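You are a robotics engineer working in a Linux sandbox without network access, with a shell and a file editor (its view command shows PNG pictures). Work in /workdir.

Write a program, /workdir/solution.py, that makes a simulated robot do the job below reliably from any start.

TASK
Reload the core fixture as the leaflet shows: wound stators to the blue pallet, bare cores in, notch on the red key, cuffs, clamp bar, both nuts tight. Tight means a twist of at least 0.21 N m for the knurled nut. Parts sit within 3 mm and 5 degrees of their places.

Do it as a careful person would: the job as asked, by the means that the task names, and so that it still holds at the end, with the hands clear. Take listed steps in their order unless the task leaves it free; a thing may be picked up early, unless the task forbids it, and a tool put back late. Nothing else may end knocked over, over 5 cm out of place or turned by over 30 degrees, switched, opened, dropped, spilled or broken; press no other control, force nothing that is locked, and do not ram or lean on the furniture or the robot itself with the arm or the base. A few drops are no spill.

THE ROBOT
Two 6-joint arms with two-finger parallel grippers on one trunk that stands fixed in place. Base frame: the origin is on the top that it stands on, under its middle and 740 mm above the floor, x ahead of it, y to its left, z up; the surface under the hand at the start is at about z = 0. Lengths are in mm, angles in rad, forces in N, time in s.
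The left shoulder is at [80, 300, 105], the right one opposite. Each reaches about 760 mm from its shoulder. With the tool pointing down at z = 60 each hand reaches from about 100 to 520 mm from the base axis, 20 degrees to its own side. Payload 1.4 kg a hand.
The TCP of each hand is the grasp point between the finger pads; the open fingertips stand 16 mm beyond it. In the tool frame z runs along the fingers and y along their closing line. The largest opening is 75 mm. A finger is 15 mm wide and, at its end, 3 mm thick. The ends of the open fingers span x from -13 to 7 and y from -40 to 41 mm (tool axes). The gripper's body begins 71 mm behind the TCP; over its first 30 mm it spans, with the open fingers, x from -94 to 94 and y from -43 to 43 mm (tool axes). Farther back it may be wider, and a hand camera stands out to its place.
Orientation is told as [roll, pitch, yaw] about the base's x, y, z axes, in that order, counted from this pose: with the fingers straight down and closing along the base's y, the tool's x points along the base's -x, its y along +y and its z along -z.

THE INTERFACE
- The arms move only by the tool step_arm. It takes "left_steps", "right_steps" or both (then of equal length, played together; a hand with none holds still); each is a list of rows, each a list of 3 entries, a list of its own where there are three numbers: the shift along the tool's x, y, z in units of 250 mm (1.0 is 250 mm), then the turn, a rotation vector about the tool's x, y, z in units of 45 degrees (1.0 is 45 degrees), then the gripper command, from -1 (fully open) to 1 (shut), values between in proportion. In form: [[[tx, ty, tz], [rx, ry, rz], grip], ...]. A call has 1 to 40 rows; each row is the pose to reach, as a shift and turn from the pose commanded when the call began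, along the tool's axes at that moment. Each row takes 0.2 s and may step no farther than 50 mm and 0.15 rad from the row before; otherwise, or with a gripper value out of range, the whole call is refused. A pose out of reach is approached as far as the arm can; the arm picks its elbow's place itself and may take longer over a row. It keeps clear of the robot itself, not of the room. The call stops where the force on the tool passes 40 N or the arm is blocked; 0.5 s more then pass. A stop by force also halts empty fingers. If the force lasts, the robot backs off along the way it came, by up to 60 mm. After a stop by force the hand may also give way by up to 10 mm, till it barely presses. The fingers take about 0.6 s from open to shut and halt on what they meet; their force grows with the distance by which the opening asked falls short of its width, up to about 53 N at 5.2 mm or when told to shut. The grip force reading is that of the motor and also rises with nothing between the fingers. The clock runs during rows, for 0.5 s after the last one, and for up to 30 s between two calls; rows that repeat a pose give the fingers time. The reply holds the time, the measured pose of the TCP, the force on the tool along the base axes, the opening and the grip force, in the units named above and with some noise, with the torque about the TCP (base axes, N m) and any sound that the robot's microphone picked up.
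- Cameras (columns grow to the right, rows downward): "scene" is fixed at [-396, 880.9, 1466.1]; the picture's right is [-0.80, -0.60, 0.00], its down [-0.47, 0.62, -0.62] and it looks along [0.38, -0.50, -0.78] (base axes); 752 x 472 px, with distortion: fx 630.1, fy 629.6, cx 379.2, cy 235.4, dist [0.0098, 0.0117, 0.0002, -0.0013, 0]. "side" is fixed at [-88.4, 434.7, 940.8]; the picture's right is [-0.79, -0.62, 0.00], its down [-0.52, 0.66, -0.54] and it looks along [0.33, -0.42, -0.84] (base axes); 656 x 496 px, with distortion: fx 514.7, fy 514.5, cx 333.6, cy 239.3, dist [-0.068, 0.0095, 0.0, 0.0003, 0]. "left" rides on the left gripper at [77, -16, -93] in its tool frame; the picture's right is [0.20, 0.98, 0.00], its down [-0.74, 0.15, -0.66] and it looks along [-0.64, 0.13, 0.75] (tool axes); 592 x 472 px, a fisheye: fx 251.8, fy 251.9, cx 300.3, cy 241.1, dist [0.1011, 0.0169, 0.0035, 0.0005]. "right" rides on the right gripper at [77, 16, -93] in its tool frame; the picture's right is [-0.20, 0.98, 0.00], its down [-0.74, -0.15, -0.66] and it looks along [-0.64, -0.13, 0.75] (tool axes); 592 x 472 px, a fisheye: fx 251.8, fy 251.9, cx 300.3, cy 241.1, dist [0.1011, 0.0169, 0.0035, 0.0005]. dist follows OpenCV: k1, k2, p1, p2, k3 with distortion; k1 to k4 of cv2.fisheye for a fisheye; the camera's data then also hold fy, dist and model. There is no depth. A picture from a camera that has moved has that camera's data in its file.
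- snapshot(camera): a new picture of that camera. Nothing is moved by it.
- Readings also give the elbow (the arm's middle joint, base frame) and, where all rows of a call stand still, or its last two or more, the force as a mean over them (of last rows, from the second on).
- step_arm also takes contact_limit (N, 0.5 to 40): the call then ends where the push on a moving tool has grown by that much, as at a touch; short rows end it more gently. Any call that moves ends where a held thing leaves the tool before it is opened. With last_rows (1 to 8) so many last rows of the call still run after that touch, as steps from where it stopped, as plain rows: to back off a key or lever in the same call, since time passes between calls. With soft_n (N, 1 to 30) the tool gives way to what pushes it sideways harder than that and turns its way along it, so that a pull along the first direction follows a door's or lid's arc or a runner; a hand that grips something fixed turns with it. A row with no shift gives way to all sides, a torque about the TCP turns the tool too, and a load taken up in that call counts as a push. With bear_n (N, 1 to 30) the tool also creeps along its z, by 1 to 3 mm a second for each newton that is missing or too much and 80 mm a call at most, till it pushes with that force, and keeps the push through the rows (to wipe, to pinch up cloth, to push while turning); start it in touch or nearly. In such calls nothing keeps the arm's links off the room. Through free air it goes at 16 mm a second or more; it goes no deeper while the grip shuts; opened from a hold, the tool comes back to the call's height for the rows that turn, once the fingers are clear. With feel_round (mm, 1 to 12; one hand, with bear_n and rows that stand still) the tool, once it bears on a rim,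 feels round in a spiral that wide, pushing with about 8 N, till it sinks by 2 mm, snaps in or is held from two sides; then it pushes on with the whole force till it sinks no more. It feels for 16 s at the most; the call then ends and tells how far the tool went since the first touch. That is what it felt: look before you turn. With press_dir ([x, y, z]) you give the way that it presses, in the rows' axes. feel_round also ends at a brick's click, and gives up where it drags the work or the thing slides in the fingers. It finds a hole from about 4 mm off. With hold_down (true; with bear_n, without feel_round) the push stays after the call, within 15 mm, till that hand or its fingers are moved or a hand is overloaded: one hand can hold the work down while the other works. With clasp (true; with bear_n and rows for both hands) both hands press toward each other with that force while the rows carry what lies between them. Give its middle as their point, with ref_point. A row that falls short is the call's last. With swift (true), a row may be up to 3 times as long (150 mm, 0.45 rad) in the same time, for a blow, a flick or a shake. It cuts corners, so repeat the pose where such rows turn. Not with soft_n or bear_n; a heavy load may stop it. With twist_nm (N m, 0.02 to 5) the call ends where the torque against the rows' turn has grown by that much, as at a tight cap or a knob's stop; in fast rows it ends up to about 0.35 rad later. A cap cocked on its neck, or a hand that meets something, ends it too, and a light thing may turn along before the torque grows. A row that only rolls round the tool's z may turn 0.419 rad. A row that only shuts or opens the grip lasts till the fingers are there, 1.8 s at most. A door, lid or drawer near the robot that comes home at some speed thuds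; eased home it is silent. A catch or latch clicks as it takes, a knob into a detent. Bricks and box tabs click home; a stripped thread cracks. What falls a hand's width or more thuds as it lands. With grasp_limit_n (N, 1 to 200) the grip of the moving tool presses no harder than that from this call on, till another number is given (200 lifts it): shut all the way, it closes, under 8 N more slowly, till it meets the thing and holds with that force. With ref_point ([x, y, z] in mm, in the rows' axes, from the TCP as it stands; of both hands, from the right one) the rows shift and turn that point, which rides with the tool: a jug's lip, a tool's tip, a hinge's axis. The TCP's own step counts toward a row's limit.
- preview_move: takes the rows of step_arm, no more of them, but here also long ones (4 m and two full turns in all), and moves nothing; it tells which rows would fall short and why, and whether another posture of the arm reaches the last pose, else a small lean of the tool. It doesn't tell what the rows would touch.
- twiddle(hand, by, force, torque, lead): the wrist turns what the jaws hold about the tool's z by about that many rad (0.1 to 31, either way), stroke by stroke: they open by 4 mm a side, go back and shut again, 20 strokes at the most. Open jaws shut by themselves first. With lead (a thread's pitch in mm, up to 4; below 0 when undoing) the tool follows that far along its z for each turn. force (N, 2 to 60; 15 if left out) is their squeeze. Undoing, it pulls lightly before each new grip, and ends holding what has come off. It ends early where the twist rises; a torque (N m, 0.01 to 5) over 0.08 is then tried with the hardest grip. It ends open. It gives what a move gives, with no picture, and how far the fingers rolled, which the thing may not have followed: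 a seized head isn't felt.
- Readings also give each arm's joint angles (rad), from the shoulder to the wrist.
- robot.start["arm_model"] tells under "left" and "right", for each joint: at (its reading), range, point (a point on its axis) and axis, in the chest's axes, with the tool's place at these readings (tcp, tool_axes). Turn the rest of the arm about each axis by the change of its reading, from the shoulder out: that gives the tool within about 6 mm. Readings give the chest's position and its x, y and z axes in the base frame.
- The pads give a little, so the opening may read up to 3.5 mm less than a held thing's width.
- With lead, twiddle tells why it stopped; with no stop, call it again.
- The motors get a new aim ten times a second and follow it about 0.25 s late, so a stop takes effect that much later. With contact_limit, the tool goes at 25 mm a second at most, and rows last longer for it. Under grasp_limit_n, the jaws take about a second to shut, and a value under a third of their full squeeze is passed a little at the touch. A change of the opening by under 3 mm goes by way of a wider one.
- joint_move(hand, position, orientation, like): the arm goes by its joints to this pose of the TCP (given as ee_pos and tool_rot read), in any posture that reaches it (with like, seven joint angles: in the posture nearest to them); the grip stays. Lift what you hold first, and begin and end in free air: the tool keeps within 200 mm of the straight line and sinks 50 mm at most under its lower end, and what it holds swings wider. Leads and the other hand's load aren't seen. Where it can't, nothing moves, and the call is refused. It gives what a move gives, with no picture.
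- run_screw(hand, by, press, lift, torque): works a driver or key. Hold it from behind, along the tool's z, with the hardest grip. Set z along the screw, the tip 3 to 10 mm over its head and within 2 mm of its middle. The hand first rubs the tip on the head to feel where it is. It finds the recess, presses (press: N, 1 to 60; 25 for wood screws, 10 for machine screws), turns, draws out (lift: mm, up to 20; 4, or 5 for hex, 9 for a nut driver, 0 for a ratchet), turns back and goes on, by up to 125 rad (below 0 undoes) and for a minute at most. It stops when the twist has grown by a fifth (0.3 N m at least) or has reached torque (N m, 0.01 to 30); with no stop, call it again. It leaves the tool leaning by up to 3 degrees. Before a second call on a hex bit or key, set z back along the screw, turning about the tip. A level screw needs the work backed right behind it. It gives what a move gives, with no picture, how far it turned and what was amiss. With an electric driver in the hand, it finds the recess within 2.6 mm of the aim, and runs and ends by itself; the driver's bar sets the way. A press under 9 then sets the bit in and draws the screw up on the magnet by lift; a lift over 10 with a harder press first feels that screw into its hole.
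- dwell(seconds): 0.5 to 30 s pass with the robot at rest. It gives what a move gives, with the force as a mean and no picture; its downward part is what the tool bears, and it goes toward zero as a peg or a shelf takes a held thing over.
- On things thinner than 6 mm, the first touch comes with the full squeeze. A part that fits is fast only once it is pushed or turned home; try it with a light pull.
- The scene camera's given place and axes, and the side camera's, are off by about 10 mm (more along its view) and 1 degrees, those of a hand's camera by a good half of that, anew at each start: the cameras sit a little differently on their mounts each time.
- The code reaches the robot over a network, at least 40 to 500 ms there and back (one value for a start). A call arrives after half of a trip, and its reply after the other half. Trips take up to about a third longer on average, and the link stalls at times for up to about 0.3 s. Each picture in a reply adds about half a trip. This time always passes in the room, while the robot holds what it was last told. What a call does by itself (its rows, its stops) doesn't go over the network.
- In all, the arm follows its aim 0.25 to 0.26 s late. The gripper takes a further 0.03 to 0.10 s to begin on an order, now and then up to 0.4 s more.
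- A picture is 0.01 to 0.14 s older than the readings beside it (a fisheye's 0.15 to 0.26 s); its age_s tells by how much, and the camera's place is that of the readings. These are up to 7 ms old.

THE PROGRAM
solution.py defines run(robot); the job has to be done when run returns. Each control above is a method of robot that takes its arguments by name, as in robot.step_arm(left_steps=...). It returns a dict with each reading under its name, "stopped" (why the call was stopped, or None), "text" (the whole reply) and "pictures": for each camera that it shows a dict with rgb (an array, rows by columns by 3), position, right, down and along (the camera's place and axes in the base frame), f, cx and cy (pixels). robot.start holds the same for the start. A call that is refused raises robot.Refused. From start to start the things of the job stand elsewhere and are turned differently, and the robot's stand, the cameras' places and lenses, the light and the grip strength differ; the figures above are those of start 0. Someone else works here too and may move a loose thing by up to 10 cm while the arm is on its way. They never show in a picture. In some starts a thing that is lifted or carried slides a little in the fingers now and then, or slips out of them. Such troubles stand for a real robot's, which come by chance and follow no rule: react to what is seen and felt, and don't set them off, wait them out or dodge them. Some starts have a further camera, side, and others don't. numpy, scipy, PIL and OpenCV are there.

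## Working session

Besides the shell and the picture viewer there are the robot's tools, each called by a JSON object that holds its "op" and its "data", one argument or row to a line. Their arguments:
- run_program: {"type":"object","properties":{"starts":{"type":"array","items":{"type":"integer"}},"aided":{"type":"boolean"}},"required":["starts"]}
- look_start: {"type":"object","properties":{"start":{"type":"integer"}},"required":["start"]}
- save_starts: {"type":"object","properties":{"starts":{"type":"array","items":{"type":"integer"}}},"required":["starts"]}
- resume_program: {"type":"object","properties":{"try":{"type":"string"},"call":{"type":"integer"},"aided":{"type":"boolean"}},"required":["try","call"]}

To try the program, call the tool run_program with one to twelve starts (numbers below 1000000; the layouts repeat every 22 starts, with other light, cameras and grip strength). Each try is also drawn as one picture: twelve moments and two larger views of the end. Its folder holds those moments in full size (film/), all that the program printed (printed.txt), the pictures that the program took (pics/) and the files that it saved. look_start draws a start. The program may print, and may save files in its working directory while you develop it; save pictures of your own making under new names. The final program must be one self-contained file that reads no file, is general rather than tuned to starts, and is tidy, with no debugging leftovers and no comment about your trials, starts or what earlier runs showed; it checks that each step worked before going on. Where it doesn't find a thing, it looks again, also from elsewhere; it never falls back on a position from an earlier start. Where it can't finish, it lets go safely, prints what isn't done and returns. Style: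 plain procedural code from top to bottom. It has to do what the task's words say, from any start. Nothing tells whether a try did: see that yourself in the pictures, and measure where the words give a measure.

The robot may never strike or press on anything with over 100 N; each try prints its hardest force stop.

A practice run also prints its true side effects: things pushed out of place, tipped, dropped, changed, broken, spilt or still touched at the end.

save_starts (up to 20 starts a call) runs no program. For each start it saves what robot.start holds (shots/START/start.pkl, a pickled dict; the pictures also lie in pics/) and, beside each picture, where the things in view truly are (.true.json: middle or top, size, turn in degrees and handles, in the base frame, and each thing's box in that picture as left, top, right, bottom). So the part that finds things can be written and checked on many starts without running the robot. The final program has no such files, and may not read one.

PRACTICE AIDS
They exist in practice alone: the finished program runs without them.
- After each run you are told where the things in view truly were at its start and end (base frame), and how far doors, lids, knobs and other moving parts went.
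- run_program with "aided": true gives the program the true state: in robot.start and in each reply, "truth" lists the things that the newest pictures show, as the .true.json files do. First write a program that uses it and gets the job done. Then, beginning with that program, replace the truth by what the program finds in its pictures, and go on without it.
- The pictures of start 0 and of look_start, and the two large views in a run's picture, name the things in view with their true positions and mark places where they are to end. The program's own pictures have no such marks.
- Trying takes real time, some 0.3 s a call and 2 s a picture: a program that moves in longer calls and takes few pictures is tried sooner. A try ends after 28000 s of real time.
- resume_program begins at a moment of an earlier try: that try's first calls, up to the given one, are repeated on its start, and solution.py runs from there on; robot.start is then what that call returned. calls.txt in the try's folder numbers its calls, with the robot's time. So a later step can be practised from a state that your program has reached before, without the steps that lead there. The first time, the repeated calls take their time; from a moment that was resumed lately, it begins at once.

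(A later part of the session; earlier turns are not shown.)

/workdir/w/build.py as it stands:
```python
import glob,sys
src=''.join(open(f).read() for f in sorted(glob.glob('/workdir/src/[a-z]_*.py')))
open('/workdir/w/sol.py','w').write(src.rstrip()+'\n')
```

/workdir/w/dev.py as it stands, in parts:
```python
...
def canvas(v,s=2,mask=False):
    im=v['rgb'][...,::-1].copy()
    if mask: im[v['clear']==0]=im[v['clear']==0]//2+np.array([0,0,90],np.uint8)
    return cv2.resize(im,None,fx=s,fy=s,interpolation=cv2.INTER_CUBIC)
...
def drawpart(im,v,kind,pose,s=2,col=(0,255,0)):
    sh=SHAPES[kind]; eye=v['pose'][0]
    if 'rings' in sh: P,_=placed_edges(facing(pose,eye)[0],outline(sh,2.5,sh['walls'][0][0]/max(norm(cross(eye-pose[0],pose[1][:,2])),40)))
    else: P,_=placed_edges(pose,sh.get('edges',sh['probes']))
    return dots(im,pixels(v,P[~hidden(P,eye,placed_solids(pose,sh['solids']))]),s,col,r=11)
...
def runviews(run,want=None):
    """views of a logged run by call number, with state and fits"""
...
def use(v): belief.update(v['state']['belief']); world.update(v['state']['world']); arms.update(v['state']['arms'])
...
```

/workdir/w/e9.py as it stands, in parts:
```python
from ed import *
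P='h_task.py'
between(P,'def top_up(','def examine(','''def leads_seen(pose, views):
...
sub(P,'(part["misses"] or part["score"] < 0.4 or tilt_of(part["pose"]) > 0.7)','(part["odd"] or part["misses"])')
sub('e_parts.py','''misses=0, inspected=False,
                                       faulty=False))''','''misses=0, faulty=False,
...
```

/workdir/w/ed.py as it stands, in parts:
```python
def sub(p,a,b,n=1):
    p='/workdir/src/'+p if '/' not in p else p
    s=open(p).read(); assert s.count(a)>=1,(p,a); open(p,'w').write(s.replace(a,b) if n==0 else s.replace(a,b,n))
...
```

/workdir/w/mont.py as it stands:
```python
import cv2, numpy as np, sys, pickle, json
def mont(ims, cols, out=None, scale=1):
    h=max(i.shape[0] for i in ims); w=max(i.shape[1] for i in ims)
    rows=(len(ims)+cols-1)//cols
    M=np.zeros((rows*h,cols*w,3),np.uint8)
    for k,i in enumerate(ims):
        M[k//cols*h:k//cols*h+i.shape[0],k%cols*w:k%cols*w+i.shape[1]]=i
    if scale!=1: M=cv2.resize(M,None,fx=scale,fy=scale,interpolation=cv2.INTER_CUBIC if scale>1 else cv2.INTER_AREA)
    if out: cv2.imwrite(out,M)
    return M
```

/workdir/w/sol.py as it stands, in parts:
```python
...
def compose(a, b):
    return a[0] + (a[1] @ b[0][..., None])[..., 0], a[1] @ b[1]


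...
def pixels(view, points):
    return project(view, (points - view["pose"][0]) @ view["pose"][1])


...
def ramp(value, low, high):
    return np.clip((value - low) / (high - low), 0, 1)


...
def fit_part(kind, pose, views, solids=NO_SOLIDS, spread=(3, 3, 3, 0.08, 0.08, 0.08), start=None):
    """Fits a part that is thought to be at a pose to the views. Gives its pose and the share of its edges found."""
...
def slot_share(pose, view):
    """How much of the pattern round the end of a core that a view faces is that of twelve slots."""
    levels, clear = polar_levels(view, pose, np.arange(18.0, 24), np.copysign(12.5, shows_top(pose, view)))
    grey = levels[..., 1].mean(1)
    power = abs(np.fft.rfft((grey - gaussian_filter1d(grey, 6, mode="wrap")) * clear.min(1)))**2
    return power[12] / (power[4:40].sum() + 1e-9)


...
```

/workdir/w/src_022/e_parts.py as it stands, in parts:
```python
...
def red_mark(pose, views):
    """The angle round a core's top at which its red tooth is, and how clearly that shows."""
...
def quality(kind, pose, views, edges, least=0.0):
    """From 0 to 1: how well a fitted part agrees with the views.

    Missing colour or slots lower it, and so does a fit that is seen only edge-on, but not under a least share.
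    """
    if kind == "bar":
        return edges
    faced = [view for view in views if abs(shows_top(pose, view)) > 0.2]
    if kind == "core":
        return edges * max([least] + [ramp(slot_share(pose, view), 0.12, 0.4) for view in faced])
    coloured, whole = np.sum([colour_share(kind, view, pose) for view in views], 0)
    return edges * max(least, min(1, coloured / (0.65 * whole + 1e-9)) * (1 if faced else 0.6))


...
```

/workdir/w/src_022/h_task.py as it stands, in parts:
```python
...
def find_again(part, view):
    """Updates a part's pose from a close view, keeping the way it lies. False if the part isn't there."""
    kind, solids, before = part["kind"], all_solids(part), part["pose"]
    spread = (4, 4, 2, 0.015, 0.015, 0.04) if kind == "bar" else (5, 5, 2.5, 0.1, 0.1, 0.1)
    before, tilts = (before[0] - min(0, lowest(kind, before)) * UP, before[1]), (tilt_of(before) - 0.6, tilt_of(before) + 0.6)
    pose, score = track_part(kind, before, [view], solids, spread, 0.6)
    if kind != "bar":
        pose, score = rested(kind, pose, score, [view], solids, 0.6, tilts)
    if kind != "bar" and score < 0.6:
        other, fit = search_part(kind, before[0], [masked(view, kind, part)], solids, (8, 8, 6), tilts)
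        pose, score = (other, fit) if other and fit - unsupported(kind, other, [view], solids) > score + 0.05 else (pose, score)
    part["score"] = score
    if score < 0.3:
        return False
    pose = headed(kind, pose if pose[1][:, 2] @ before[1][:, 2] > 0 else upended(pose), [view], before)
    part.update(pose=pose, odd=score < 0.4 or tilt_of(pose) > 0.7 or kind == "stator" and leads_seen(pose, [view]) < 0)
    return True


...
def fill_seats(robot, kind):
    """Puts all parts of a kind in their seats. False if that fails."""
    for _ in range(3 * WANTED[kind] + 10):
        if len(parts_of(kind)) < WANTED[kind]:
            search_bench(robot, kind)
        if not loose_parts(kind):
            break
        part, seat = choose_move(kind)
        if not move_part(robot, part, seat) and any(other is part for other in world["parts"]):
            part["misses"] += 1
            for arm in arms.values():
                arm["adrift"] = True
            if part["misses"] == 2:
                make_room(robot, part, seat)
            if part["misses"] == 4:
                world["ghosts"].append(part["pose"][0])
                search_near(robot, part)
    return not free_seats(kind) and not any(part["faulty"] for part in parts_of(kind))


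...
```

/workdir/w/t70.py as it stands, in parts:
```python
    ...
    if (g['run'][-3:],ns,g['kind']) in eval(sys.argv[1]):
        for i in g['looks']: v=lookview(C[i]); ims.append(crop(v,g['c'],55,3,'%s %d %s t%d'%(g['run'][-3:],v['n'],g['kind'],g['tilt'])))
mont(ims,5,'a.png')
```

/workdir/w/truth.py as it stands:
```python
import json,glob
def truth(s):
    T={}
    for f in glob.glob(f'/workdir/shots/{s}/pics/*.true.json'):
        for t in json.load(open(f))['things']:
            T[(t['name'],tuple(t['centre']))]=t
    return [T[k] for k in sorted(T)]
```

{"op": "run_program", "data": {
  "starts": [266,267,270,271,272,277,278,279,280,282,284,285],
  "aided": true
}}

```text
start 266: the program ran to its end; ended at 1281 s after 458 calls; force stops 0; side effects: none; picture: runs/022_start266/film.png
truly, at the start (base frame, mm): small wound stator middle [356.0, -210.0, 25.0], turned 99.0 degrees; small bare core middle [161.0, -123.0, 13.0], turned -179.0 degrees; nylon cuff middle [374.0, 79.0, 9.0], turned 82.0 degrees; small wound stator middle [245.0, -38.0, 43.0], turned -90.0 degrees; small bare core middle [283.0, 159.0, 17.0], turned 56.0 degrees; nylon cuff middle [348.0, -75.0, 9.0], turned 56.0 degrees; small wound stator middle [178.0, 147.0, 32.0], turned 12.0 degrees; small bare core middle [441.0, 176.0, 13.0], turned -103.0 degrees; nylon cuff middle [573.0, -303.0, 9.0], turned -119.0 degrees; small wound stator middle [337.0, -2.0, 28.0], turned -169.0 degrees; small bare core middle [155.0, 354.0, 13.0], turned 120.0 degrees; nylon cuff middle [334.0, -156.0, 9.0], turned -91.0 degrees; clamp bar middle [427.0, -74.0, 16.0], turned -90.0 degrees; knurled nut middle [124.0, -205.0, 9.0], turned 74.0 degrees; knurled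 nut middle [459.0, -449.0, 9.0], turned 103.0 degrees; mandrel nut middle [390.0, 445.0, 12.0], turned -90.0 degrees
truly, at the end (base frame, mm): small wound stator middle [319.0, -394.0, 35.0], turned 45.0 degrees; small bare core middle [245.0, -206.0, 43.0], turned -91.0 degrees; nylon cuff middle [245.0, 46.0, 57.0], turned -150.0 degrees; small wound stator middle [241.0, -394.0, 35.0], turned -102.0 degrees; small bare core middle [245.0, 46.0, 43.0], turned -90.0 degrees; nylon cuff middle [245.0, -205.0, 58.0], turned -115.0 degrees; small wound stator middle [319.0, -316.0, 35.0], turned 106.0 degrees; small bare core middle [245.0, -122.0, 43.0], turned -90.0 degrees; nylon cuff middle [245.0, -122.0, 57.0], turned -137.0 degrees; small wound stator middle [241.0, -316.0, 35.0], turned -63.0 degrees; small bare core middle [245.0, -38.0, 43.0], turned -90.0 degrees; nylon cuff middle [245.0, -38.0, 57.0], turned -19.0 degrees; clamp bar middle [244.0, -80.0, 82.0], turned -90.0 degrees; knurled nut middle [245.0, 4.0, 83.0], turned -160.0 degrees; knurled nut middle [245.0, -164.0, 83.0], turned -22.0 degrees; blue pole middle [239.0, 473.0, 25.0], turned 180.0 degrees
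The fixture is reloaded.

start 267: the program ran to its end; ended at 1396 s after 450 calls; force stops 0; side effects: none; picture: runs/022_start267/film.png
truly, at the start (base frame, mm): small wound stator middle [297.0, 266.0, 29.0], turned -144.0 degrees; small bare core middle [429.0, 185.0, 13.0], turned 101.0 degrees; nylon cuff middle [325.0, 55.0, 9.0], turned -85.0 degrees; small wound stator middle [412.0, -292.0, 31.0], turned 82.0 degrees; small bare core middle [405.0, 280.0, 13.0], turned -5.0 degrees; nylon cuff middle [320.0, -103.0, 9.0], turned -107.0 degrees; small wound stator middle [325.0, 50.0, 42.0], turned -57.0 degrees; small bare core middle [168.0, 1.0, 13.0], turned -139.0 degrees; nylon cuff middle [177.0, -266.0, 9.0], turned -145.0 degrees; small wound stator middle [438.0, -417.0, 25.0], turned 167.0 degrees; small bare core middle [51.0, 118.0, 13.0], turned 55.0 degrees; nylon cuff middle [454.0, -309.0, 13.0], turned 37.0 degrees; clamp bar middle [448.0, -68.0, 16.0], turned -86.0 degrees; knurled nut middle [352.0, -24.0, 9.0], turned 128.0 degrees; knurled nut middle [362.0, -170.0, 9.0], turned 176.0 degrees; grey core tray middle [289.0, 210.0, 7.0], turned -90.0 degrees
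truly, at the end (base frame, mm): small wound stator middle [319.0, -394.0, 35.0], turned -158.0 degrees; small bare core middle [245.0, -122.0, 43.0], turned -90.0 degrees; nylon cuff middle [326.0, 55.0, 9.0], turned -85.0 degrees; small wound stator middle [319.0, -316.0, 35.0], turned 123.0 degrees; small bare core middle [245.0, 46.0, 43.0], turned -91.0 degrees; nylon cuff middle [320.0, -103.0, 9.0], turned -107.0 degrees; small wound stator middle [241.0, -316.0, 35.0], turned 130.0 degrees; small bare core middle [245.0, -38.0, 43.0], turned -91.0 degrees; nylon cuff middle [177.0, -266.0, 9.0], turned -145.0 degrees; small wound stator middle [241.0, -394.0, 35.0], turned 119.0 degrees; small bare core middle [51.0, 118.0, 13.0], turned 55.0 degrees; nylon cuff middle [458.0, -311.0, 9.0], turned 36.0 degrees; clamp bar middle [448.0, -68.0, 16.0], turned -86.0 degrees; knurled nut middle [352.0, -24.0, 9.0], turned 128.0 degrees; knurled nut middle [362.0, -170.0, 9.0], turned 176.0 degrees; blue pole middle [239.0, 473.0, 25.0], turned 180.0 degrees
Not done: bare cores into the fixture; cuffs onto the cores; clamp bar onto the studs; both nuts tight.

start 270: the program ran to its end; ended at 1160 s after 416 calls; force stops 0; side effects: fx tray was pushed out of place; picture: runs/022_start270/film.png
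truly, at the start (base frame, mm): small wound stator middle [166.0, -3.0, 25.0], turned -146.0 degrees; small bare core middle [421.0, 315.0, 13.0], turned 172.0 degrees; nylon cuff middle [346.0, 97.0, 9.0], turned -148.0 degrees; small wound stator middle [297.0, -26.0, 38.0], turned -82.0 degrees; small bare core middle [405.0, 210.0, 13.0], turned -15.0 degrees; nylon cuff middle [316.0, 4.0, 11.0], turned -93.0 degrees; small wound stator middle [310.0, -117.0, 30.0], turned 101.0 degrees; small bare core middle [82.0, 90.0, 13.0], turned -4.0 degrees; nylon cuff middle [349.0, -183.0, 9.0], turned -28.0 degrees; small wound stator middle [420.0, -295.0, 25.0], turned -42.0 degrees; small bare core middle [250.0, 388.0, 13.0], turned -114.0 degrees; nylon cuff middle [258.0, -445.0, 9.0], turned 124.0 degrees; clamp bar middle [467.0, -36.0, 16.0], turned -85.0 degrees; knurled nut middle [609.0, -236.0, 9.0], turned -113.0 degrees; knurled nut middle [143.0, -118.0, 9.0], turned -62.0 degrees; grey core tray middle [233.0, 272.0, 7.0], turned -89.0 degrees
truly, at the end (base frame, mm): small wound stator middle [241.0, -343.0, 35.0], turned 163.0 degrees; small bare core middle [245.0, 96.0, 43.0], turned -90.0 degrees; nylon cuff middle [245.0, 96.0, 57.0], turned 157.0 degrees; small wound stator middle [319.0, -344.0, 35.0], turned -36.0 degrees; small bare core middle [245.0, 12.0, 43.0], turned -90.0 degrees; nylon cuff middle [245.0, 12.0, 57.0], turned 177.0 degrees; small wound stator middle [319.0, -266.0, 35.0], turned 156.0 degrees; small bare core middle [245.0, -156.0, 43.0], turned -91.0 degrees; nylon cuff middle [245.0, -156.0, 57.0], turned -173.0 degrees; small wound stator middle [241.0, -266.0, 35.0], turned 72.0 degrees; small bare core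 middle [245.0, -72.0, 43.0], turned -90.0 degrees; nylon cuff middle [245.0, -72.0, 57.0], turned -112.0 degrees; clamp bar middle [245.0, -29.0, 82.0], turned -90.0 degrees; knurled nut middle [245.0, 54.0, 83.0], turned 145.0 degrees; knurled nut middle [245.0, -114.0, 83.0], turned -41.0 degrees; blue pole middle [239.0, 523.0, 25.0], turned 180.0 degrees
The fixture is reloaded.

start 271: the program ran to its end; ended at 1092 s after 396 calls; force stops 0; side effects: none; picture: runs/022_start271/film.png
truly, at the start (base frame, mm): small wound stator middle [274.0, 203.0, 25.0], turned 151.0 degrees; small bare core middle [92.0, -88.0, 13.0], turned -178.0 degrees; nylon cuff middle [334.0, -75.0, 9.0], turned -55.0 degrees; small wound stator middle [324.0, -206.0, 25.0], turned 15.0 degrees; small bare core middle [425.0, 50.0, 13.0], turned 97.0 degrees; nylon cuff middle [471.0, 164.0, 9.0], turned 112.0 degrees; small wound stator middle [444.0, -577.0, 28.0], turned -40.0 degrees; small bare core middle [229.0, 99.0, 17.0], turned 25.0 degrees; nylon cuff middle [350.0, -161.0, 13.0], turned -68.0 degrees; small wound stator middle [395.0, -112.0, 28.0], turned -140.0 degrees; small bare core middle [132.0, 131.0, 13.0], turned 155.0 degrees; nylon cuff middle [172.0, -370.0, 9.0], turned 69.0 degrees; clamp bar middle [456.0, -173.0, 16.0], turned -96.0 degrees; knurled nut middle [330.0, -325.0, 9.0], turned -86.0 degrees; knurled nut middle [434.0, -502.0, 9.0], turned -167.0 degrees; mandrel nut middle [390.0, 345.0, 12.0], turned -90.0 degrees
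truly, at the end (base frame, mm): small wound stator middle [319.0, -416.0, 35.0], turned 57.0 degrees; small bare core middle [245.0, -138.0, 43.0], turned -89.0 degrees; nylon cuff middle [245.0, -138.0, 57.0], turned -66.0 degrees; small wound stator middle [241.0, -416.0, 35.0], turned 12.0 degrees; small bare core middle [245.0, -54.0, 43.0], turned -90.0 degrees; nylon cuff middle [245.0, -54.0, 57.0], turned -46.0 degrees; small wound stator middle [319.0, -494.0, 35.0], turned 138.0 degrees; small bare core middle [245.0, -306.0, 43.0], turned -90.0 degrees; nylon cuff middle [245.0, -222.0, 57.0], turned -31.0 degrees; small wound stator middle [241.0, -494.0, 35.0], turned -134.0 degrees; small bare core middle [245.0, -222.0, 43.0], turned -90.0 degrees; nylon cuff middle [245.0, -306.0, 57.0], turned -65.0 degrees; clamp bar middle [245.0, -179.0, 82.0], turned -90.0 degrees; knurled nut middle [245.0, -96.0, 83.0], turned 38.0 degrees; knurled nut middle [245.0, -264.0, 83.0], turned 10.0 degrees; red pole middle [239.0, 497.0, 25.0], turned 180.0 degrees
The fixture is reloaded.

start 272: the program ran to its end; ended at 771 s after 251 calls; force stops 0; side effects: none; picture: runs/022_start272/film.png
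truly, at the start (base frame, mm): small wound stator middle [160.0, 197.0, 25.0], turned -109.0 degrees; small bare core middle [435.0, 249.0, 13.0], turned 84.0 degrees; nylon cuff middle [335.0, 227.0, 9.0], turned -83.0 degrees; small wound stator middle [245.0, 162.0, 43.0], turned -90.0 degrees; small bare core middle [291.0, 344.0, 17.0], turned -121.0 degrees; nylon cuff middle [171.0, -13.0, 9.0], turned 110.0 degrees; small wound stator middle [323.0, 163.0, 34.0], turned 51.0 degrees; small bare core middle [189.0, 326.0, 13.0], turned -84.0 degrees; nylon cuff middle [377.0, 45.0, 9.0], turned -107.0 degrees; small wound stator middle [315.0, -44.0, 42.0], turned -28.0 degrees; small bare core middle [145.0, 459.0, 13.0], turned 47.0 degrees; nylon cuff middle [320.0, -44.0, 9.0], turned -79.0 degrees; clamp bar middle [475.0, 2.0, 16.0], turned -83.0 degrees; knurled nut middle [358.0, 155.0, 12.0], turned -82.0 degrees; knurled nut middle [432.0, -210.0, 9.0], turned -74.0 degrees; grey core tray middle [305.0, 396.0, 7.0], turned -87.0 degrees
truly, at the end (base frame, mm): small wound stator middle [319.0, -116.0, 35.0], turned -154.0 degrees; small bare core middle [245.0, 162.0, 43.0], turned -90.0 degrees; nylon cuff middle [335.0, 227.0, 9.0], turned -83.0 degrees; small wound stator middle [241.0, -116.0, 35.0], turned -10.0 degrees; small bare core middle [245.0, 246.0, 43.0], turned -90.0 degrees; nylon cuff middle [171.0, -13.0, 9.0], turned 110.0 degrees; small wound stator middle [318.0, -194.0, 35.0], turned 46.0 degrees; small bare core middle [130.0, 299.0, 28.0], turned 103.0 degrees; nylon cuff middle [377.0, 45.0, 9.0], turned -107.0 degrees; small wound stator middle [241.0, -193.0, 35.0], turned 177.0 degrees; small bare core middle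 [245.0, -6.0, 43.0], turned -89.0 degrees; nylon cuff middle [320.0, -44.0, 9.0], turned -79.0 degrees; clamp bar middle [475.0, 2.0, 16.0], turned -83.0 degrees; knurled nut middle [358.0, 151.0, 12.0], turned -81.0 degrees; knurled nut middle [432.0, -210.0, 9.0], turned -74.0 degrees; grey core tray middle [308.0, 399.0, 7.0], turned -88.0 degrees
Not done: bare cores into the fixture; cuffs onto the cores; clamp bar onto the studs; both nuts tight.

start 277: the program ran to its end; ended at 1039 s after 380 calls; force stops 0; side effects: none; picture: runs/022_start277/film.png
truly, at the start (base frame, mm): small wound stator middle [148.0, 4.0, 25.0], turned 25.0 degrees; small bare core middle [106.0, 173.0, 13.0], turned -103.0 degrees; nylon cuff middle [356.0, 52.0, 9.0], turned -97.0 degrees; small wound stator middle [314.0, -38.0, 31.0], turned -66.0 degrees; small bare core middle [160.0, 294.0, 13.0], turned 87.0 degrees; nylon cuff middle [361.0, -41.0, 13.0], turned -101.0 degrees; small wound stator middle [397.0, -336.0, 25.0], turned 138.0 degrees; small bare core middle [429.0, 195.0, 17.0], turned 37.0 degrees; nylon cuff middle [351.0, -135.0, 9.0], turned 127.0 degrees; small wound stator middle [311.0, -215.0, 30.0], turned -99.0 degrees; small bare core middle [335.0, 242.0, 17.0], turned -105.0 degrees; nylon cuff middle [115.0, -142.0, 9.0], turned -146.0 degrees; clamp bar middle [452.0, -100.0, 16.0], turned -82.0 degrees; knurled nut middle [481.0, -331.0, 9.0], turned 38.0 degrees; knurled nut middle [443.0, -439.0, 9.0], turned 87.0 degrees; grey core tray middle [375.0, 194.0, 7.0], turned -95.0 degrees
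truly, at the end (base frame, mm): small wound stator middle [319.0, -394.0, 35.0], turned -50.0 degrees; small bare core middle [245.0, -122.0, 43.0], turned -90.0 degrees; nylon cuff middle [245.0, -38.0, 57.0], turned -10.0 degrees; small wound stator middle [241.0, -316.0, 35.0], turned -152.0 degrees; small bare core middle [245.0, -38.0, 43.0], turned -90.0 degrees; nylon cuff middle [245.0, 46.0, 57.0], turned 152.0 degrees; small wound stator middle [319.0, -316.0, 35.0], turned -169.0 degrees; small bare core middle [245.0, -206.0, 43.0], turned -91.0 degrees; nylon cuff middle [245.0, -122.0, 57.0], turned -138.0 degrees; small wound stator middle [241.0, -394.0, 35.0], turned -143.0 degrees; small bare core middle [245.0, 46.0, 43.0], turned -90.0 degrees; nylon cuff middle [245.0, -206.0, 57.0], turned 11.0 degrees; clamp bar middle [245.0, -80.0, 82.0], turned -90.0 degrees; knurled nut middle [245.0, -164.0, 83.0], turned -62.0 degrees; knurled nut middle [245.0, 4.0, 83.0], turned -87.0 degrees; blue pole middle [239.0, 473.0, 25.0], turned 180.0 degrees
The fixture is reloaded.

start 278: the program ran to its end; ended at 1427 s after 382 calls; force stops 0; side effects: none; picture: runs/022_start278/film.png
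truly, at the start (base frame, mm): small wound stator middle [316.0, -145.0, 32.0], turned 75.0 degrees; small bare core middle [441.0, 26.0, 13.0], turned 114.0 degrees; nylon cuff middle [166.0, -183.0, 9.0], turned -82.0 degrees; small wound stator middle [145.0, 18.0, 25.0], turned 80.0 degrees; small bare core middle [339.0, 215.0, 13.0], turned 117.0 degrees; nylon cuff middle [320.0, -185.0, 13.0], turned -92.0 degrees; small wound stator middle [280.0, -370.0, 38.0], turned -147.0 degrees; small bare core middle [105.0, 114.0, 13.0], turned 74.0 degrees; nylon cuff middle [320.0, -68.0, 9.0], turned 49.0 degrees; small wound stator middle [486.0, -493.0, 33.0], turned 164.0 degrees; small bare core middle [244.0, 47.0, 17.0], turned 153.0 degrees; nylon cuff middle [170.0, -259.0, 9.0], turned -89.0 degrees; clamp bar middle [447.0, -209.0, 16.0], turned -92.0 degrees; knurled nut middle [347.0, -351.0, 9.0], turned -56.0 degrees; knurled nut middle [509.0, -461.0, 9.0], turned -112.0 degrees; mandrel nut middle [390.0, 345.0, 12.0], turned -90.0 degrees
truly, at the end (base frame, mm): small wound stator middle [240.0, -494.0, 35.0], turned -65.0 degrees; small bare core middle [441.0, 26.0, 13.0], turned 114.0 degrees; nylon cuff middle [166.0, -183.0, 9.0], turned -82.0 degrees; small wound stator middle [319.0, -494.0, 35.0], turned -21.0 degrees; small bare core middle [245.0, -54.0, 43.0], turned -90.0 degrees; nylon cuff middle [320.0, -190.0, 9.0], turned -92.0 degrees; small wound stator middle [319.0, -416.0, 35.0], turned 104.0 degrees; small bare core middle [105.0, 114.0, 13.0], turned 74.0 degrees; nylon cuff middle [320.0, -68.0, 9.0], turned 49.0 degrees; small wound stator middle [241.0, -416.0, 35.0], turned -50.0 degrees; small bare core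 middle [245.0, -222.0, 43.0], turned -90.0 degrees; nylon cuff middle [170.0, -259.0, 9.0], turned -89.0 degrees; clamp bar middle [447.0, -209.0, 16.0], turned -92.0 degrees; knurled nut middle [347.0, -351.0, 9.0], turned -56.0 degrees; knurled nut middle [509.0, -461.0, 9.0], turned -112.0 degrees; red pole middle [239.0, 497.0, 25.0], turned 180.0 degrees
Not done: bare cores into the fixture; cuffs onto the cores; clamp bar onto the studs; both nuts tight.

start 279: the program ran to its end; ended at 1140 s after 401 calls; force stops 0; side effects: none; picture: runs/022_start279/film.png
truly, at the start (base frame, mm): small wound stator middle [340.0, 81.0, 25.0], turned 2.0 degrees; small bare core middle [325.0, 289.0, 17.0], turned -67.0 degrees; nylon cuff middle [334.0, 190.0, 9.0], turned -96.0 degrees; small wound stator middle [382.0, -260.0, 33.0], turned 95.0 degrees; small bare core middle [331.0, 519.0, 13.0], turned -10.0 degrees; nylon cuff middle [359.0, 144.0, 9.0], turned 174.0 degrees; small wound stator middle [128.0, 159.0, 28.0], turned -149.0 degrees; small bare core middle [230.0, 390.0, 17.0], turned 171.0 degrees; nylon cuff middle [144.0, 82.0, 9.0], turned 155.0 degrees; small wound stator middle [320.0, -77.0, 31.0], turned 83.0 degrees; small bare core middle [492.0, 306.0, 13.0], turned -85.0 degrees; nylon cuff middle [361.0, -91.0, 13.0], turned -137.0 degrees; clamp bar middle [430.0, 70.0, 16.0], turned -90.0 degrees; knurled nut middle [485.0, 143.0, 9.0], turned 75.0 degrees; knurled nut middle [408.0, -235.0, 11.0], turned 175.0 degrees; grey core tray middle [283.0, 335.0, 7.0], turned -92.0 degrees
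truly, at the end (base frame, mm): small wound stator middle [241.0, -244.0, 35.0], turned 103.0 degrees; small bare core middle [245.0, -56.0, 43.0], turned -90.0 degrees; nylon cuff middle [245.0, 28.0, 57.0], turned -137.0 degrees; small wound stator middle [319.0, -244.0, 35.0], turned 102.0 degrees; small bare core middle [245.0, 28.0, 43.0], turned -90.0 degrees; nylon cuff middle [245.0, 112.0, 57.0], turned 92.0 degrees; small wound stator middle [241.0, -166.0, 35.0], turned 12.0 degrees; small bare core middle [245.0, 196.0, 43.0], turned -90.0 degrees; nylon cuff middle [245.0, -56.0, 57.0], turned 103.0 degrees; small wound stator middle [319.0, -166.0, 35.0], turned -83.0 degrees; small bare core middle [245.0, 112.0, 43.0], turned -90.0 degrees; nylon cuff middle [245.0, 196.0, 57.0], turned 118.0 degrees; clamp bar middle [244.0, 70.0, 82.0], turned -90.0 degrees; knurled nut middle [245.0, 154.0, 83.0], turned 78.0 degrees; blue pole middle [239.0, 623.0, 25.0], turned 180.0 degrees; blue pole middle [307.0, 623.0, 25.0], turned 180.0 degrees
The fixture is reloaded.

start 280: the program ran to its end; ended at 1094 s after 379 calls; force stops 0; side effects: none; picture: runs/022_start280/film.png
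truly, at the start (base frame, mm): small wound stator middle [165.0, 231.0, 25.0], turned 100.0 degrees; small bare core middle [292.0, 247.0, 17.0], turned -61.0 degrees; nylon cuff middle [472.0, 266.0, 9.0], turned -49.0 degrees; small wound stator middle [147.0, -77.0, 32.0], turned 20.0 degrees; small bare core middle [468.0, 364.0, 13.0], turned 4.0 degrees; nylon cuff middle [106.0, 140.0, 9.0], turned -21.0 degrees; small wound stator middle [357.0, -337.0, 42.0], turned 80.0 degrees; small bare core middle [103.0, 41.0, 13.0], turned 12.0 degrees; nylon cuff middle [329.0, -59.0, 9.0], turned 95.0 degrees; small wound stator middle [330.0, 95.0, 25.0], turned 93.0 degrees; small bare core middle [255.0, 468.0, 13.0], turned -162.0 degrees; nylon cuff middle [320.0, -141.0, 9.0], turned -37.0 degrees; clamp bar middle [430.0, 20.0, 16.0], turned -90.0 degrees; knurled nut middle [377.0, -345.0, 9.0], turned -172.0 degrees; knurled nut middle [181.0, -56.0, 9.0], turned -105.0 degrees; grey core tray middle [287.0, 300.0, 7.0], turned -90.0 degrees
truly, at the end (base frame, mm): small wound stator middle [320.0, -294.0, 35.0], turned 75.0 degrees; small bare core middle [245.0, -106.0, 43.0], turned -90.0 degrees; nylon cuff middle [245.0, 62.0, 57.0], turned -136.0 degrees; small wound stator middle [319.0, -216.0, 35.0], turned -57.0 degrees; small bare core middle [245.0, -22.0, 43.0], turned -90.0 degrees; nylon cuff middle [245.0, 146.0, 57.0], turned -60.0 degrees; small wound stator middle [241.0, -216.0, 35.0], turned -13.0 degrees; small bare core middle [245.0, 62.0, 43.0], turned -90.0 degrees; nylon cuff middle [245.0, -107.0, 57.0], turned 64.0 degrees; small wound stator middle [241.0, -295.0, 35.0], turned -9.0 degrees; small bare core middle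 [245.0, 146.0, 43.0], turned -90.0 degrees; nylon cuff middle [245.0, -22.0, 57.0], turned -80.0 degrees; clamp bar middle [245.0, 20.0, 82.0], turned -90.0 degrees; knurled nut middle [245.0, -64.0, 83.0], turned 28.0 degrees; knurled nut middle [245.0, 104.0, 83.0], turned 150.0 degrees; blue pole middle [239.0, 573.0, 25.0], turned 180.0 degrees
The fixture is reloaded.

start 282: the program ran to its end; ended at 1326 s after 451 calls; force stops 0; side effects: none; picture: runs/022_start282/film.png
truly, at the start (base frame, mm): small wound stator middle [330.0, -143.0, 25.0], turned 125.0 degrees; small bare core middle [331.0, 156.0, 17.0], turned -65.0 degrees; nylon cuff middle [497.0, 128.0, 9.0], turned -73.0 degrees; small wound stator middle [447.0, -283.0, 25.0], turned 179.0 degrees; small bare core middle [355.0, 54.0, 13.0], turned 88.0 degrees; nylon cuff middle [364.0, -29.0, 9.0], turned -85.0 degrees; small wound stator middle [354.0, -24.0, 42.0], turned 83.0 degrees; small bare core middle [113.0, 76.0, 13.0], turned -21.0 degrees; nylon cuff middle [377.0, -441.0, 9.0], turned -158.0 degrees; small wound stator middle [182.0, -235.0, 30.0], turned -99.0 degrees; small bare core middle [297.0, 354.0, 13.0], turned -119.0 degrees; nylon cuff middle [348.0, -197.0, 9.0], turned -78.0 degrees; clamp bar middle [430.0, -80.0, 16.0], turned -90.0 degrees; knurled nut middle [172.0, -59.0, 9.0], turned 40.0 degrees; knurled nut middle [377.0, -297.0, 9.0], turned 165.0 degrees; mandrel nut middle [390.0, 445.0, 12.0], turned -90.0 degrees
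truly, at the end (base frame, mm): small wound stator middle [241.0, -394.0, 35.0], turned 58.0 degrees; small bare core middle [245.0, -38.0, 43.0], turned -90.0 degrees; nylon cuff middle [244.0, 46.0, 57.0], turned 112.0 degrees; small wound stator middle [319.0, -316.0, 35.0], turned -87.0 degrees; small bare core middle [245.0, -122.0, 43.0], turned -90.0 degrees; nylon cuff middle [245.0, -38.0, 57.0], turned -15.0 degrees; small wound stator middle [319.0, -394.0, 35.0], turned 128.0 degrees; small bare core middle [245.0, -206.0, 43.0], turned -90.0 degrees; nylon cuff middle [245.0, -122.0, 57.0], turned -41.0 degrees; small wound stator middle [241.0, -316.0, 35.0], turned -142.0 degrees; small bare core middle [245.0, 46.0, 43.0], turned -90.0 degrees; nylon cuff middle [244.0, -206.0, 57.0], turned 89.0 degrees; clamp bar middle [245.0, -79.0, 82.0], turned -90.0 degrees; knurled nut middle [245.0, 4.0, 83.0], turned 70.0 degrees; knurled nut middle [245.0, -164.0, 83.0], turned -72.0 degrees; blue pole middle [239.0, 473.0, 25.0], turned 180.0 degrees
The fixture is reloaded.

start 284: the program ran to its end; ended at 1405 s after 415 calls; force stops 0; side effects: none; picture: runs/022_start284/film.png
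truly, at the start (base frame, mm): small wound stator middle [308.0, 161.0, 29.0], turned -82.0 degrees; small bare core middle [170.0, 49.0, 13.0], turned -89.0 degrees; nylon cuff middle [349.0, 28.0, 9.0], turned -122.0 degrees; small wound stator middle [319.0, 82.0, 28.0], turned 52.0 degrees; small bare core middle [431.0, 259.0, 13.0], turned -161.0 degrees; nylon cuff middle [435.0, 152.0, 9.0], turned 1.0 degrees; small wound stator middle [356.0, -81.0, 25.0], turned -173.0 degrees; small bare core middle [144.0, 155.0, 13.0], turned -173.0 degrees; nylon cuff middle [83.0, -123.0, 9.0], turned -112.0 degrees; small wound stator middle [328.0, -246.0, 25.0], turned -127.0 degrees; small bare core middle [308.0, 236.0, 17.0], turned 88.0 degrees; nylon cuff middle [545.0, -242.0, 9.0], turned -117.0 degrees; clamp bar middle [446.0, -67.0, 16.0], turned -89.0 degrees; knurled nut middle [316.0, -115.0, 9.0], turned -23.0 degrees; knurled nut middle [405.0, -342.0, 9.0], turned 163.0 degrees; mandrel nut middle [390.0, 445.0, 12.0], turned -90.0 degrees
truly, at the end (base frame, mm): small wound stator middle [241.0, -316.0, 35.0], turned 164.0 degrees; small bare core middle [170.0, 49.0, 13.0], turned -89.0 degrees; nylon cuff middle [349.0, 28.0, 9.0], turned -122.0 degrees; small wound stator middle [319.0, -394.0, 35.0], turned 9.0 degrees; small bare core middle [245.0, 46.0, 43.0], turned -90.0 degrees; nylon cuff middle [435.0, 152.0, 9.0], turned 1.0 degrees; small wound stator middle [241.0, -395.0, 35.0], turned -105.0 degrees; small bare core middle [245.0, -206.0, 43.0], turned -90.0 degrees; nylon cuff middle [83.0, -123.0, 9.0], turned -112.0 degrees; small wound stator middle [319.0, -316.0, 35.0], turned -122.0 degrees; small bare core middle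 [245.0, -38.0, 43.0], turned -91.0 degrees; nylon cuff middle [545.0, -242.0, 9.0], turned -117.0 degrees; clamp bar middle [446.0, -67.0, 16.0], turned -89.0 degrees; knurled nut middle [316.0, -115.0, 9.0], turned -23.0 degrees; knurled nut middle [405.0, -342.0, 9.0], turned 163.0 degrees; blue pole middle [239.0, 473.0, 25.0], turned 180.0 degrees
Not done: bare cores into the fixture; cuffs onto the cores; clamp bar onto the studs; both nuts tight.

start 285: the program ran to its end; ended at 1289 s after 454 calls; force stops 0; side effects: none; picture: runs/022_start285/film.png
truly, at the start (base frame, mm): small wound stator middle [321.0, -347.0, 25.0], turned -136.0 degrees; small bare core middle [526.0, 127.0, 13.0], turned -55.0 degrees; nylon cuff middle [123.0, -123.0, 9.0], turned 170.0 degrees; small wound stator middle [437.0, 84.0, 25.0], turned 76.0 degrees; small bare core middle [327.0, -53.0, 13.0], turned 120.0 degrees; nylon cuff middle [342.0, -135.0, 9.0], turned -85.0 degrees; small wound stator middle [154.0, -25.0, 25.0], turned -172.0 degrees; small bare core middle [246.0, 92.0, 17.0], turned -80.0 degrees; nylon cuff middle [342.0, -223.0, 9.0], turned 119.0 degrees; small wound stator middle [402.0, -496.0, 25.0], turned 138.0 degrees; small bare core middle [68.0, 147.0, 13.0], turned 32.0 degrees; nylon cuff middle [372.0, -266.0, 9.0], turned -77.0 degrees; clamp bar middle [426.0, -136.0, 16.0], turned -90.0 degrees; knurled nut middle [185.0, -332.0, 9.0], turned 38.0 degrees; knurled nut middle [416.0, -417.0, 9.0], turned -156.0 degrees; mandrel nut middle [390.0, 345.0, 12.0], turned -90.0 degrees
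truly, at the end (base frame, mm): small wound stator middle [319.0, -416.0, 35.0], turned 47.0 degrees; small bare core middle [245.0, -54.0, 43.0], turned -90.0 degrees; nylon cuff middle [245.0, -54.0, 57.0], turned -164.0 degrees; small wound stator middle [241.0, -416.0, 35.0], turned -41.0 degrees; small bare core middle [245.0, -222.0, 43.0], turned -90.0 degrees; nylon cuff middle [245.0, -138.0, 57.0], turned -117.0 degrees; small wound stator middle [241.0, -494.0, 35.0], turned 147.0 degrees; small bare core middle [245.0, -306.0, 43.0], turned -90.0 degrees; nylon cuff middle [245.0, -222.0, 57.0], turned -100.0 degrees; small wound stator middle [319.0, -494.0, 35.0], turned 92.0 degrees; small bare core middle [245.0, -138.0, 43.0], turned -90.0 degrees; nylon cuff middle [245.0, -306.0, 57.0], turned -172.0 degrees; clamp bar middle [246.0, -180.0, 82.0], turned -90.0 degrees; knurled nut middle [245.0, -264.0, 83.0], turned 107.0 degrees; knurled nut middle [245.0, -96.0, 83.0], turned 63.0 degrees; red pole middle [239.0, 497.0, 25.0], turned 180.0 degrees
The fixture is reloaded.
```

```bash
cd /workdir/w; for s in 267 278 284; do echo == $s; awk '/plan core/{p=1} p' ../runs/022_start$s/trace.txt | grep -vE "wobble|width|shut at| hold " | sed 's/  */ /g; s/ loc\[[^]]*\]//' | awk '/find False/{c++} c>=1 && n++<16' | cut -c1-150; done
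```

```text
== 267
[231] find False s0.26 d [0. 0. 0.] r [0. 0. 0.] t0 T[ 51 118 13] y55 t0
[231] SEARCH_NEAR
[231] discover core ...
[233] discover core ...
[233] discover core [ 44.3 120.1 12.4] t0 y146 s0.77 T[ 51 118 13] y55 t0
[235] examine 1 [ 44.7 119.9 12.7] t3 y144 s0.78 T[ 51 118 13] y55 t0
[238] examine 2 [ 44.9 119.4 12.3] t2 y146 s0.71 T[ 51 118 13] y55 t0
[240] examine 3 [ 45.1 118.9 12.1] t2 y147 s0.63 T[ 51 118 13] y55 t0
[240] INSPECTED core True
[240] plan core [ 45.1 118.9 12.1] t2 y147 right c9 seat ('core', 0) th0.2 
[243] find False s0.27 d [0. 0. 0.] r [0. 0. 0.] t2 T[ 51 118 13] y55 t0
[243] SEARCH_NEAR
[243] discover core ...
[245] discover core ...
[245] discover core [ 44.6 120. 12.4] t0 y146 s0.76 T[ 51 118 13] y55 t0
[247] examine 1 [ 44.7 119.8 11.7] t0 y146 s0.77 T[ 51 118 13] y55 t0
== 278
[122] find False s0.20 d [0. 0. 0.] r [0. 0. 0.] t0 T[105 114 13] y74 t0
[122] SEARCH_NEAR
[122] discover core ...
[125] discover core ...
[125] discover core [ 95. 115.5 12.8] t0 y166 s0.78 T[105 114 13] y74 t0
[127] examine 1 [ 95.8 115.6 12.5] t0 y165 s0.74 T[105 114 13] y74 t0
[129] examine 2 [ 95.2 116.1 12.8] t2 y165 s0.69 T[105 114 13] y74 t0
[131] examine 3 [ 95.6 116.1 13.5] t2 y166 s0.56 T[105 114 13] y74 t0
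[131] INSPECTED core True
[131] plan core [327.3 223. 11.9] t0 y-152 left c6 seat ('core', 3) th0.0 
[133] find True s0.53 d [0.9 0.1 1.4] r [ 0. -0. 0.5] t0 T[339 215 13] y117 t0
[133] plan core [328.2 223.1 13.3] t0 y-152 left c1 seat ('core', 3) th0.0 
[145] SEATED core s0.57 [ 0.4 0.3 -1.1] [-0.6 -0.1 -0.2] T[245 -54 43] y-90 t0
[145] plan core [ 95.6 116.1 13.5] t2 y166 right c7 seat ('core', 2) th0.0 
[148] find False s0.25 d [0. 0. 0.] r [0. 0. 0.] t2 T[105 114 13] y74 t0
[148] SEARCH_NEAR
== 284
[185] find False s0.26 d [0. 0. 0.] r [0. 0. 0.] t0 T[170 49 13] y-89 t0
[185] SEARCH_NEAR
[185] discover core ...
[188] discover core ...
[188] discover core [161.6 49.1 12.1] t0 y2 s0.78 T[170 49 13] y-89 t0
[190] examine 1 [162. 48.8 11. ] t0 y2 s0.77 T[170 49 13] y-89 t0
[192] examine 2 [162.2 49.3 12.3] t3 y3 s0.69 T[170 49 13] y-89 t0
[195] examine 3 [162.3 49.4 12.2] t3 y3 s0.61 T[170 49 13] y-89 t0
[195] INSPECTED core True
[195] plan core [162.3 49.4 12.2] t3 y3 right c7 seat ('core', 1) th0.0 
[197] find False s0.26 d [0. 0. 0.] r [0. 0. 0.] t3 T[170 49 13] y-89 t0
[197] SEARCH_NEAR
[197] discover core ...
[200] discover core ...
[200] discover core [161.2 49.1 12. ] t0 y2 s0.78 T[170 49 13] y-89 t0
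[202] examine 1 [162.1 48.6 10.9] t0 y2 s0.77 T[170 49 13] y-89 t0
```

```bash
cd /workdir/w; cat > t76.py <<'E'
# t76.py run:call ... -> crops with the logged fits
from dev import *
ims=[]
for a in sys.argv[1:]:
    run,ns=a.split(':'); ns=[int(n) for n in ns.split(',')]; V=runviews(run,ns)
    for n in ns:
        v=V[n]; use(v); im=canvas(v,3); c=[296,236]; t=''
        for kind,pose,score,held in v['fits'][:1]:
            if held: pose=compose(v['tool'],pose)
            c=pixels(v,pose[0]); drawpart(im,v,kind,pose,3,(255,0,255)); t='%s %.2f'%(kind,score)
            if kind=='core' and not held: t+=' sl%.2f e%.2f'%(slot_share(pose,v),fit_part(kind,pose,[v])[1])
        x,y=np.clip(c,70,[522,402]).astype(int); im=im[(y-70)*3:(y+70)*3,(x-70)*3:(x+70)*3].copy(); cv2.putText(im,'%s %d %s'%(run[-3:],n,t),(4,16),0,.55,(0,255,255),1); ims.append(im)
mont(ims,4,'a.png')
E
python t76.py 022_start267:231,243 022_start278:122 022_start284:185
```

```text
(no output)
```

View /workdir/w/a.png

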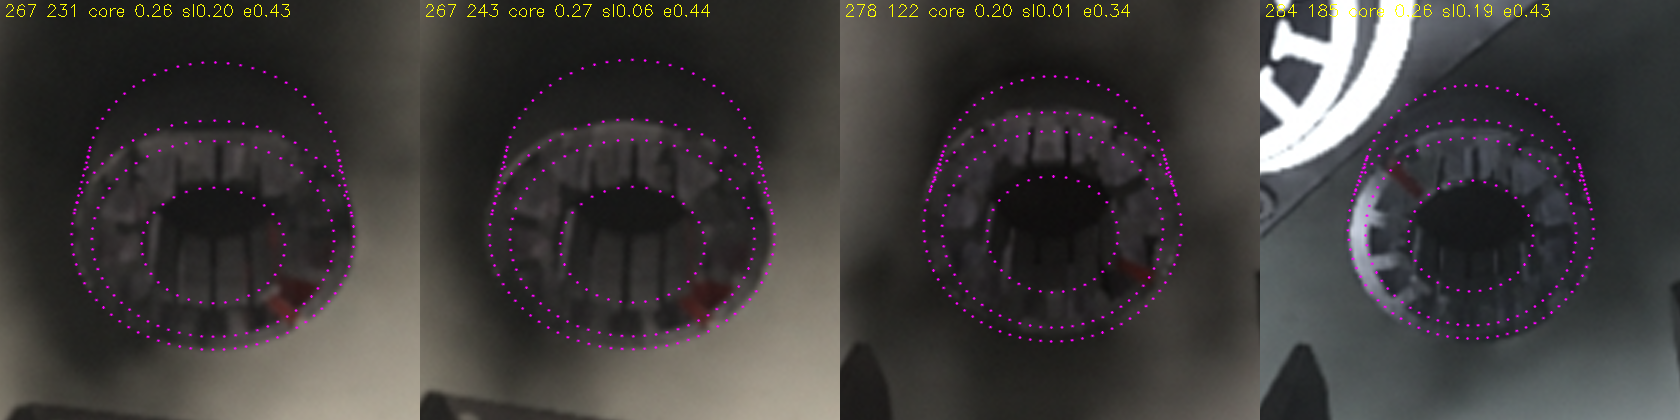

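```bash
cd /workdir/w; cat > e10.py <<'E'
from ed import *
sub('e_parts.py','''        return edges * max([least] + [ramp(''','''        tooth = ramp(red_mark(pose, views)[1], 0.04, 0.12) if least else 0
        return edges * max([least, tooth] + [ramp(''')
sub('h_task.py','''    if score < 0.3:
        return False
    pose = headed''','''    if score < 0.3:
        return part["inspected"] and score > 0.15
    pose = headed''')
sub('h_task.py','''            part["misses"] += 1
''','''            part.update(misses=part["misses"] + 1, inspected=False)
''')
E
python e10.py; python build.py; ./odd.sh 022_start27[0129] 130 | grep -v "discover.*\.\.\.$" | grep -v leads; ./odd.sh 022_start28[025] 130 | grep -v "discover.*\.\.\.$" | grep -v leads;  ./odd.sh 022_start266 130 | grep -v "discover.*\.\.\.$" | grep -v leads; grep SEATED ../runs/022_start279/trace.txt | tail -2
```

```text
== 022_start270 [416] end 1864s real 128s cpu
[158] BRING FAILED
[158] SPARE_GOAL
== 022_start271 [396] end 1797s real 129s cpu
== 022_start272 [251] end 1331s real 191s cpu
[103]   wobble False [-0.2  0.6 20.1] r[0 0 0] F [ 3.6 -6.8 -2. ] w55.2
[168] STOPPED row 9 (left hand): the held thing left the tool
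[168] BRING FAILED
[170] SEARCH_NEAR
[175]  discover core [129.3 299.3  17.2] t14 y175 s0.39 T[130 299  28] y103 t90
[182] MAKE_ROOM
[182] SEARCH_NEAR
[193] SEARCH_BENCH
== 022_start279 [401] end 1867s real 143s cpu
== 022_start280 [379] end 1806s real 123s cpu
[238] SEARCH_BENCH
[241]  discover nut [ 395.4 -332.     9.3] t0 y-145 s0.70 T[ 377 -345    9] y-172 t0
== 022_start282 [451] end 2084s real 156s cpu
[88] STOPPED row 18 (right hand): the held thing left the tool
[88] BRING FAILED
[90] SEARCH_NEAR
[93]  discover stator [ 363.9 -246.8   28.5] t90 y104 s0.57 T[ 361 -248   28] y-163 t90
[207] SEARCH_BENCH
[213]  discover cuff [365.8 -27.7   8.9] t0 y141 s0.77 T[364 -29   9] y-85 t0
[389]  start_nut False
== 022_start285 [454] end 2229s real 182s cpu
[315] PICK FAILED
[315] MAKE_ROOM
[321] PICK FAILED
[327] PICK FAILED
[327] SEARCH_NEAR
[330]  discover nut [ 180.1 -334.1    9.4] t14 y-167 s0.65 T[ 185 -332    9] y38 t0
[345] PICK FAILED
[345] MAKE_ROOM
[351] PICK FAILED
[361] PICK FAILED
[361] SEARCH_NEAR
[364]  discover nut [ 178.8 -332.9    9. ] t0 y80 s0.48 T[ 185 -332    9] y38 t0
== 022_start266 [458] end 2037s real 161s cpu
[78] STOPPED row 11 (right hand): the held thing left the tool
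[78] BRING FAILED
[80] SEARCH_NEAR
[83]  discover stator [144.  165.7  24.3] t0 y157 s0.58 T[151 165  25] y84 t180
[153] PICK FAILED
[264]  find False s0.04 d [0. 0. 0.] r [0. 0. 0.] t0 loc[59. 30.  0.] T[328  42   9] y81 t0
[264] SEARCH_NEAR
[264]  discover cuff [321.8  43.1   8.8] t0 y61 s0.77 T[328  42   9] y81 t0
[324] SEATED nut s0.65 [ 0.   0.3 -0. ] [ 0.7  1.3 -0. ] loc[140. 113.   1.] T[245 154  83] y78 t0
[400] SEATED nut s0.67 [ 0.  -0.3  0.7] [-0.7 -0.5  0. ] loc[279. 163.   4.] T[245 -14  83] y-13 t0
```

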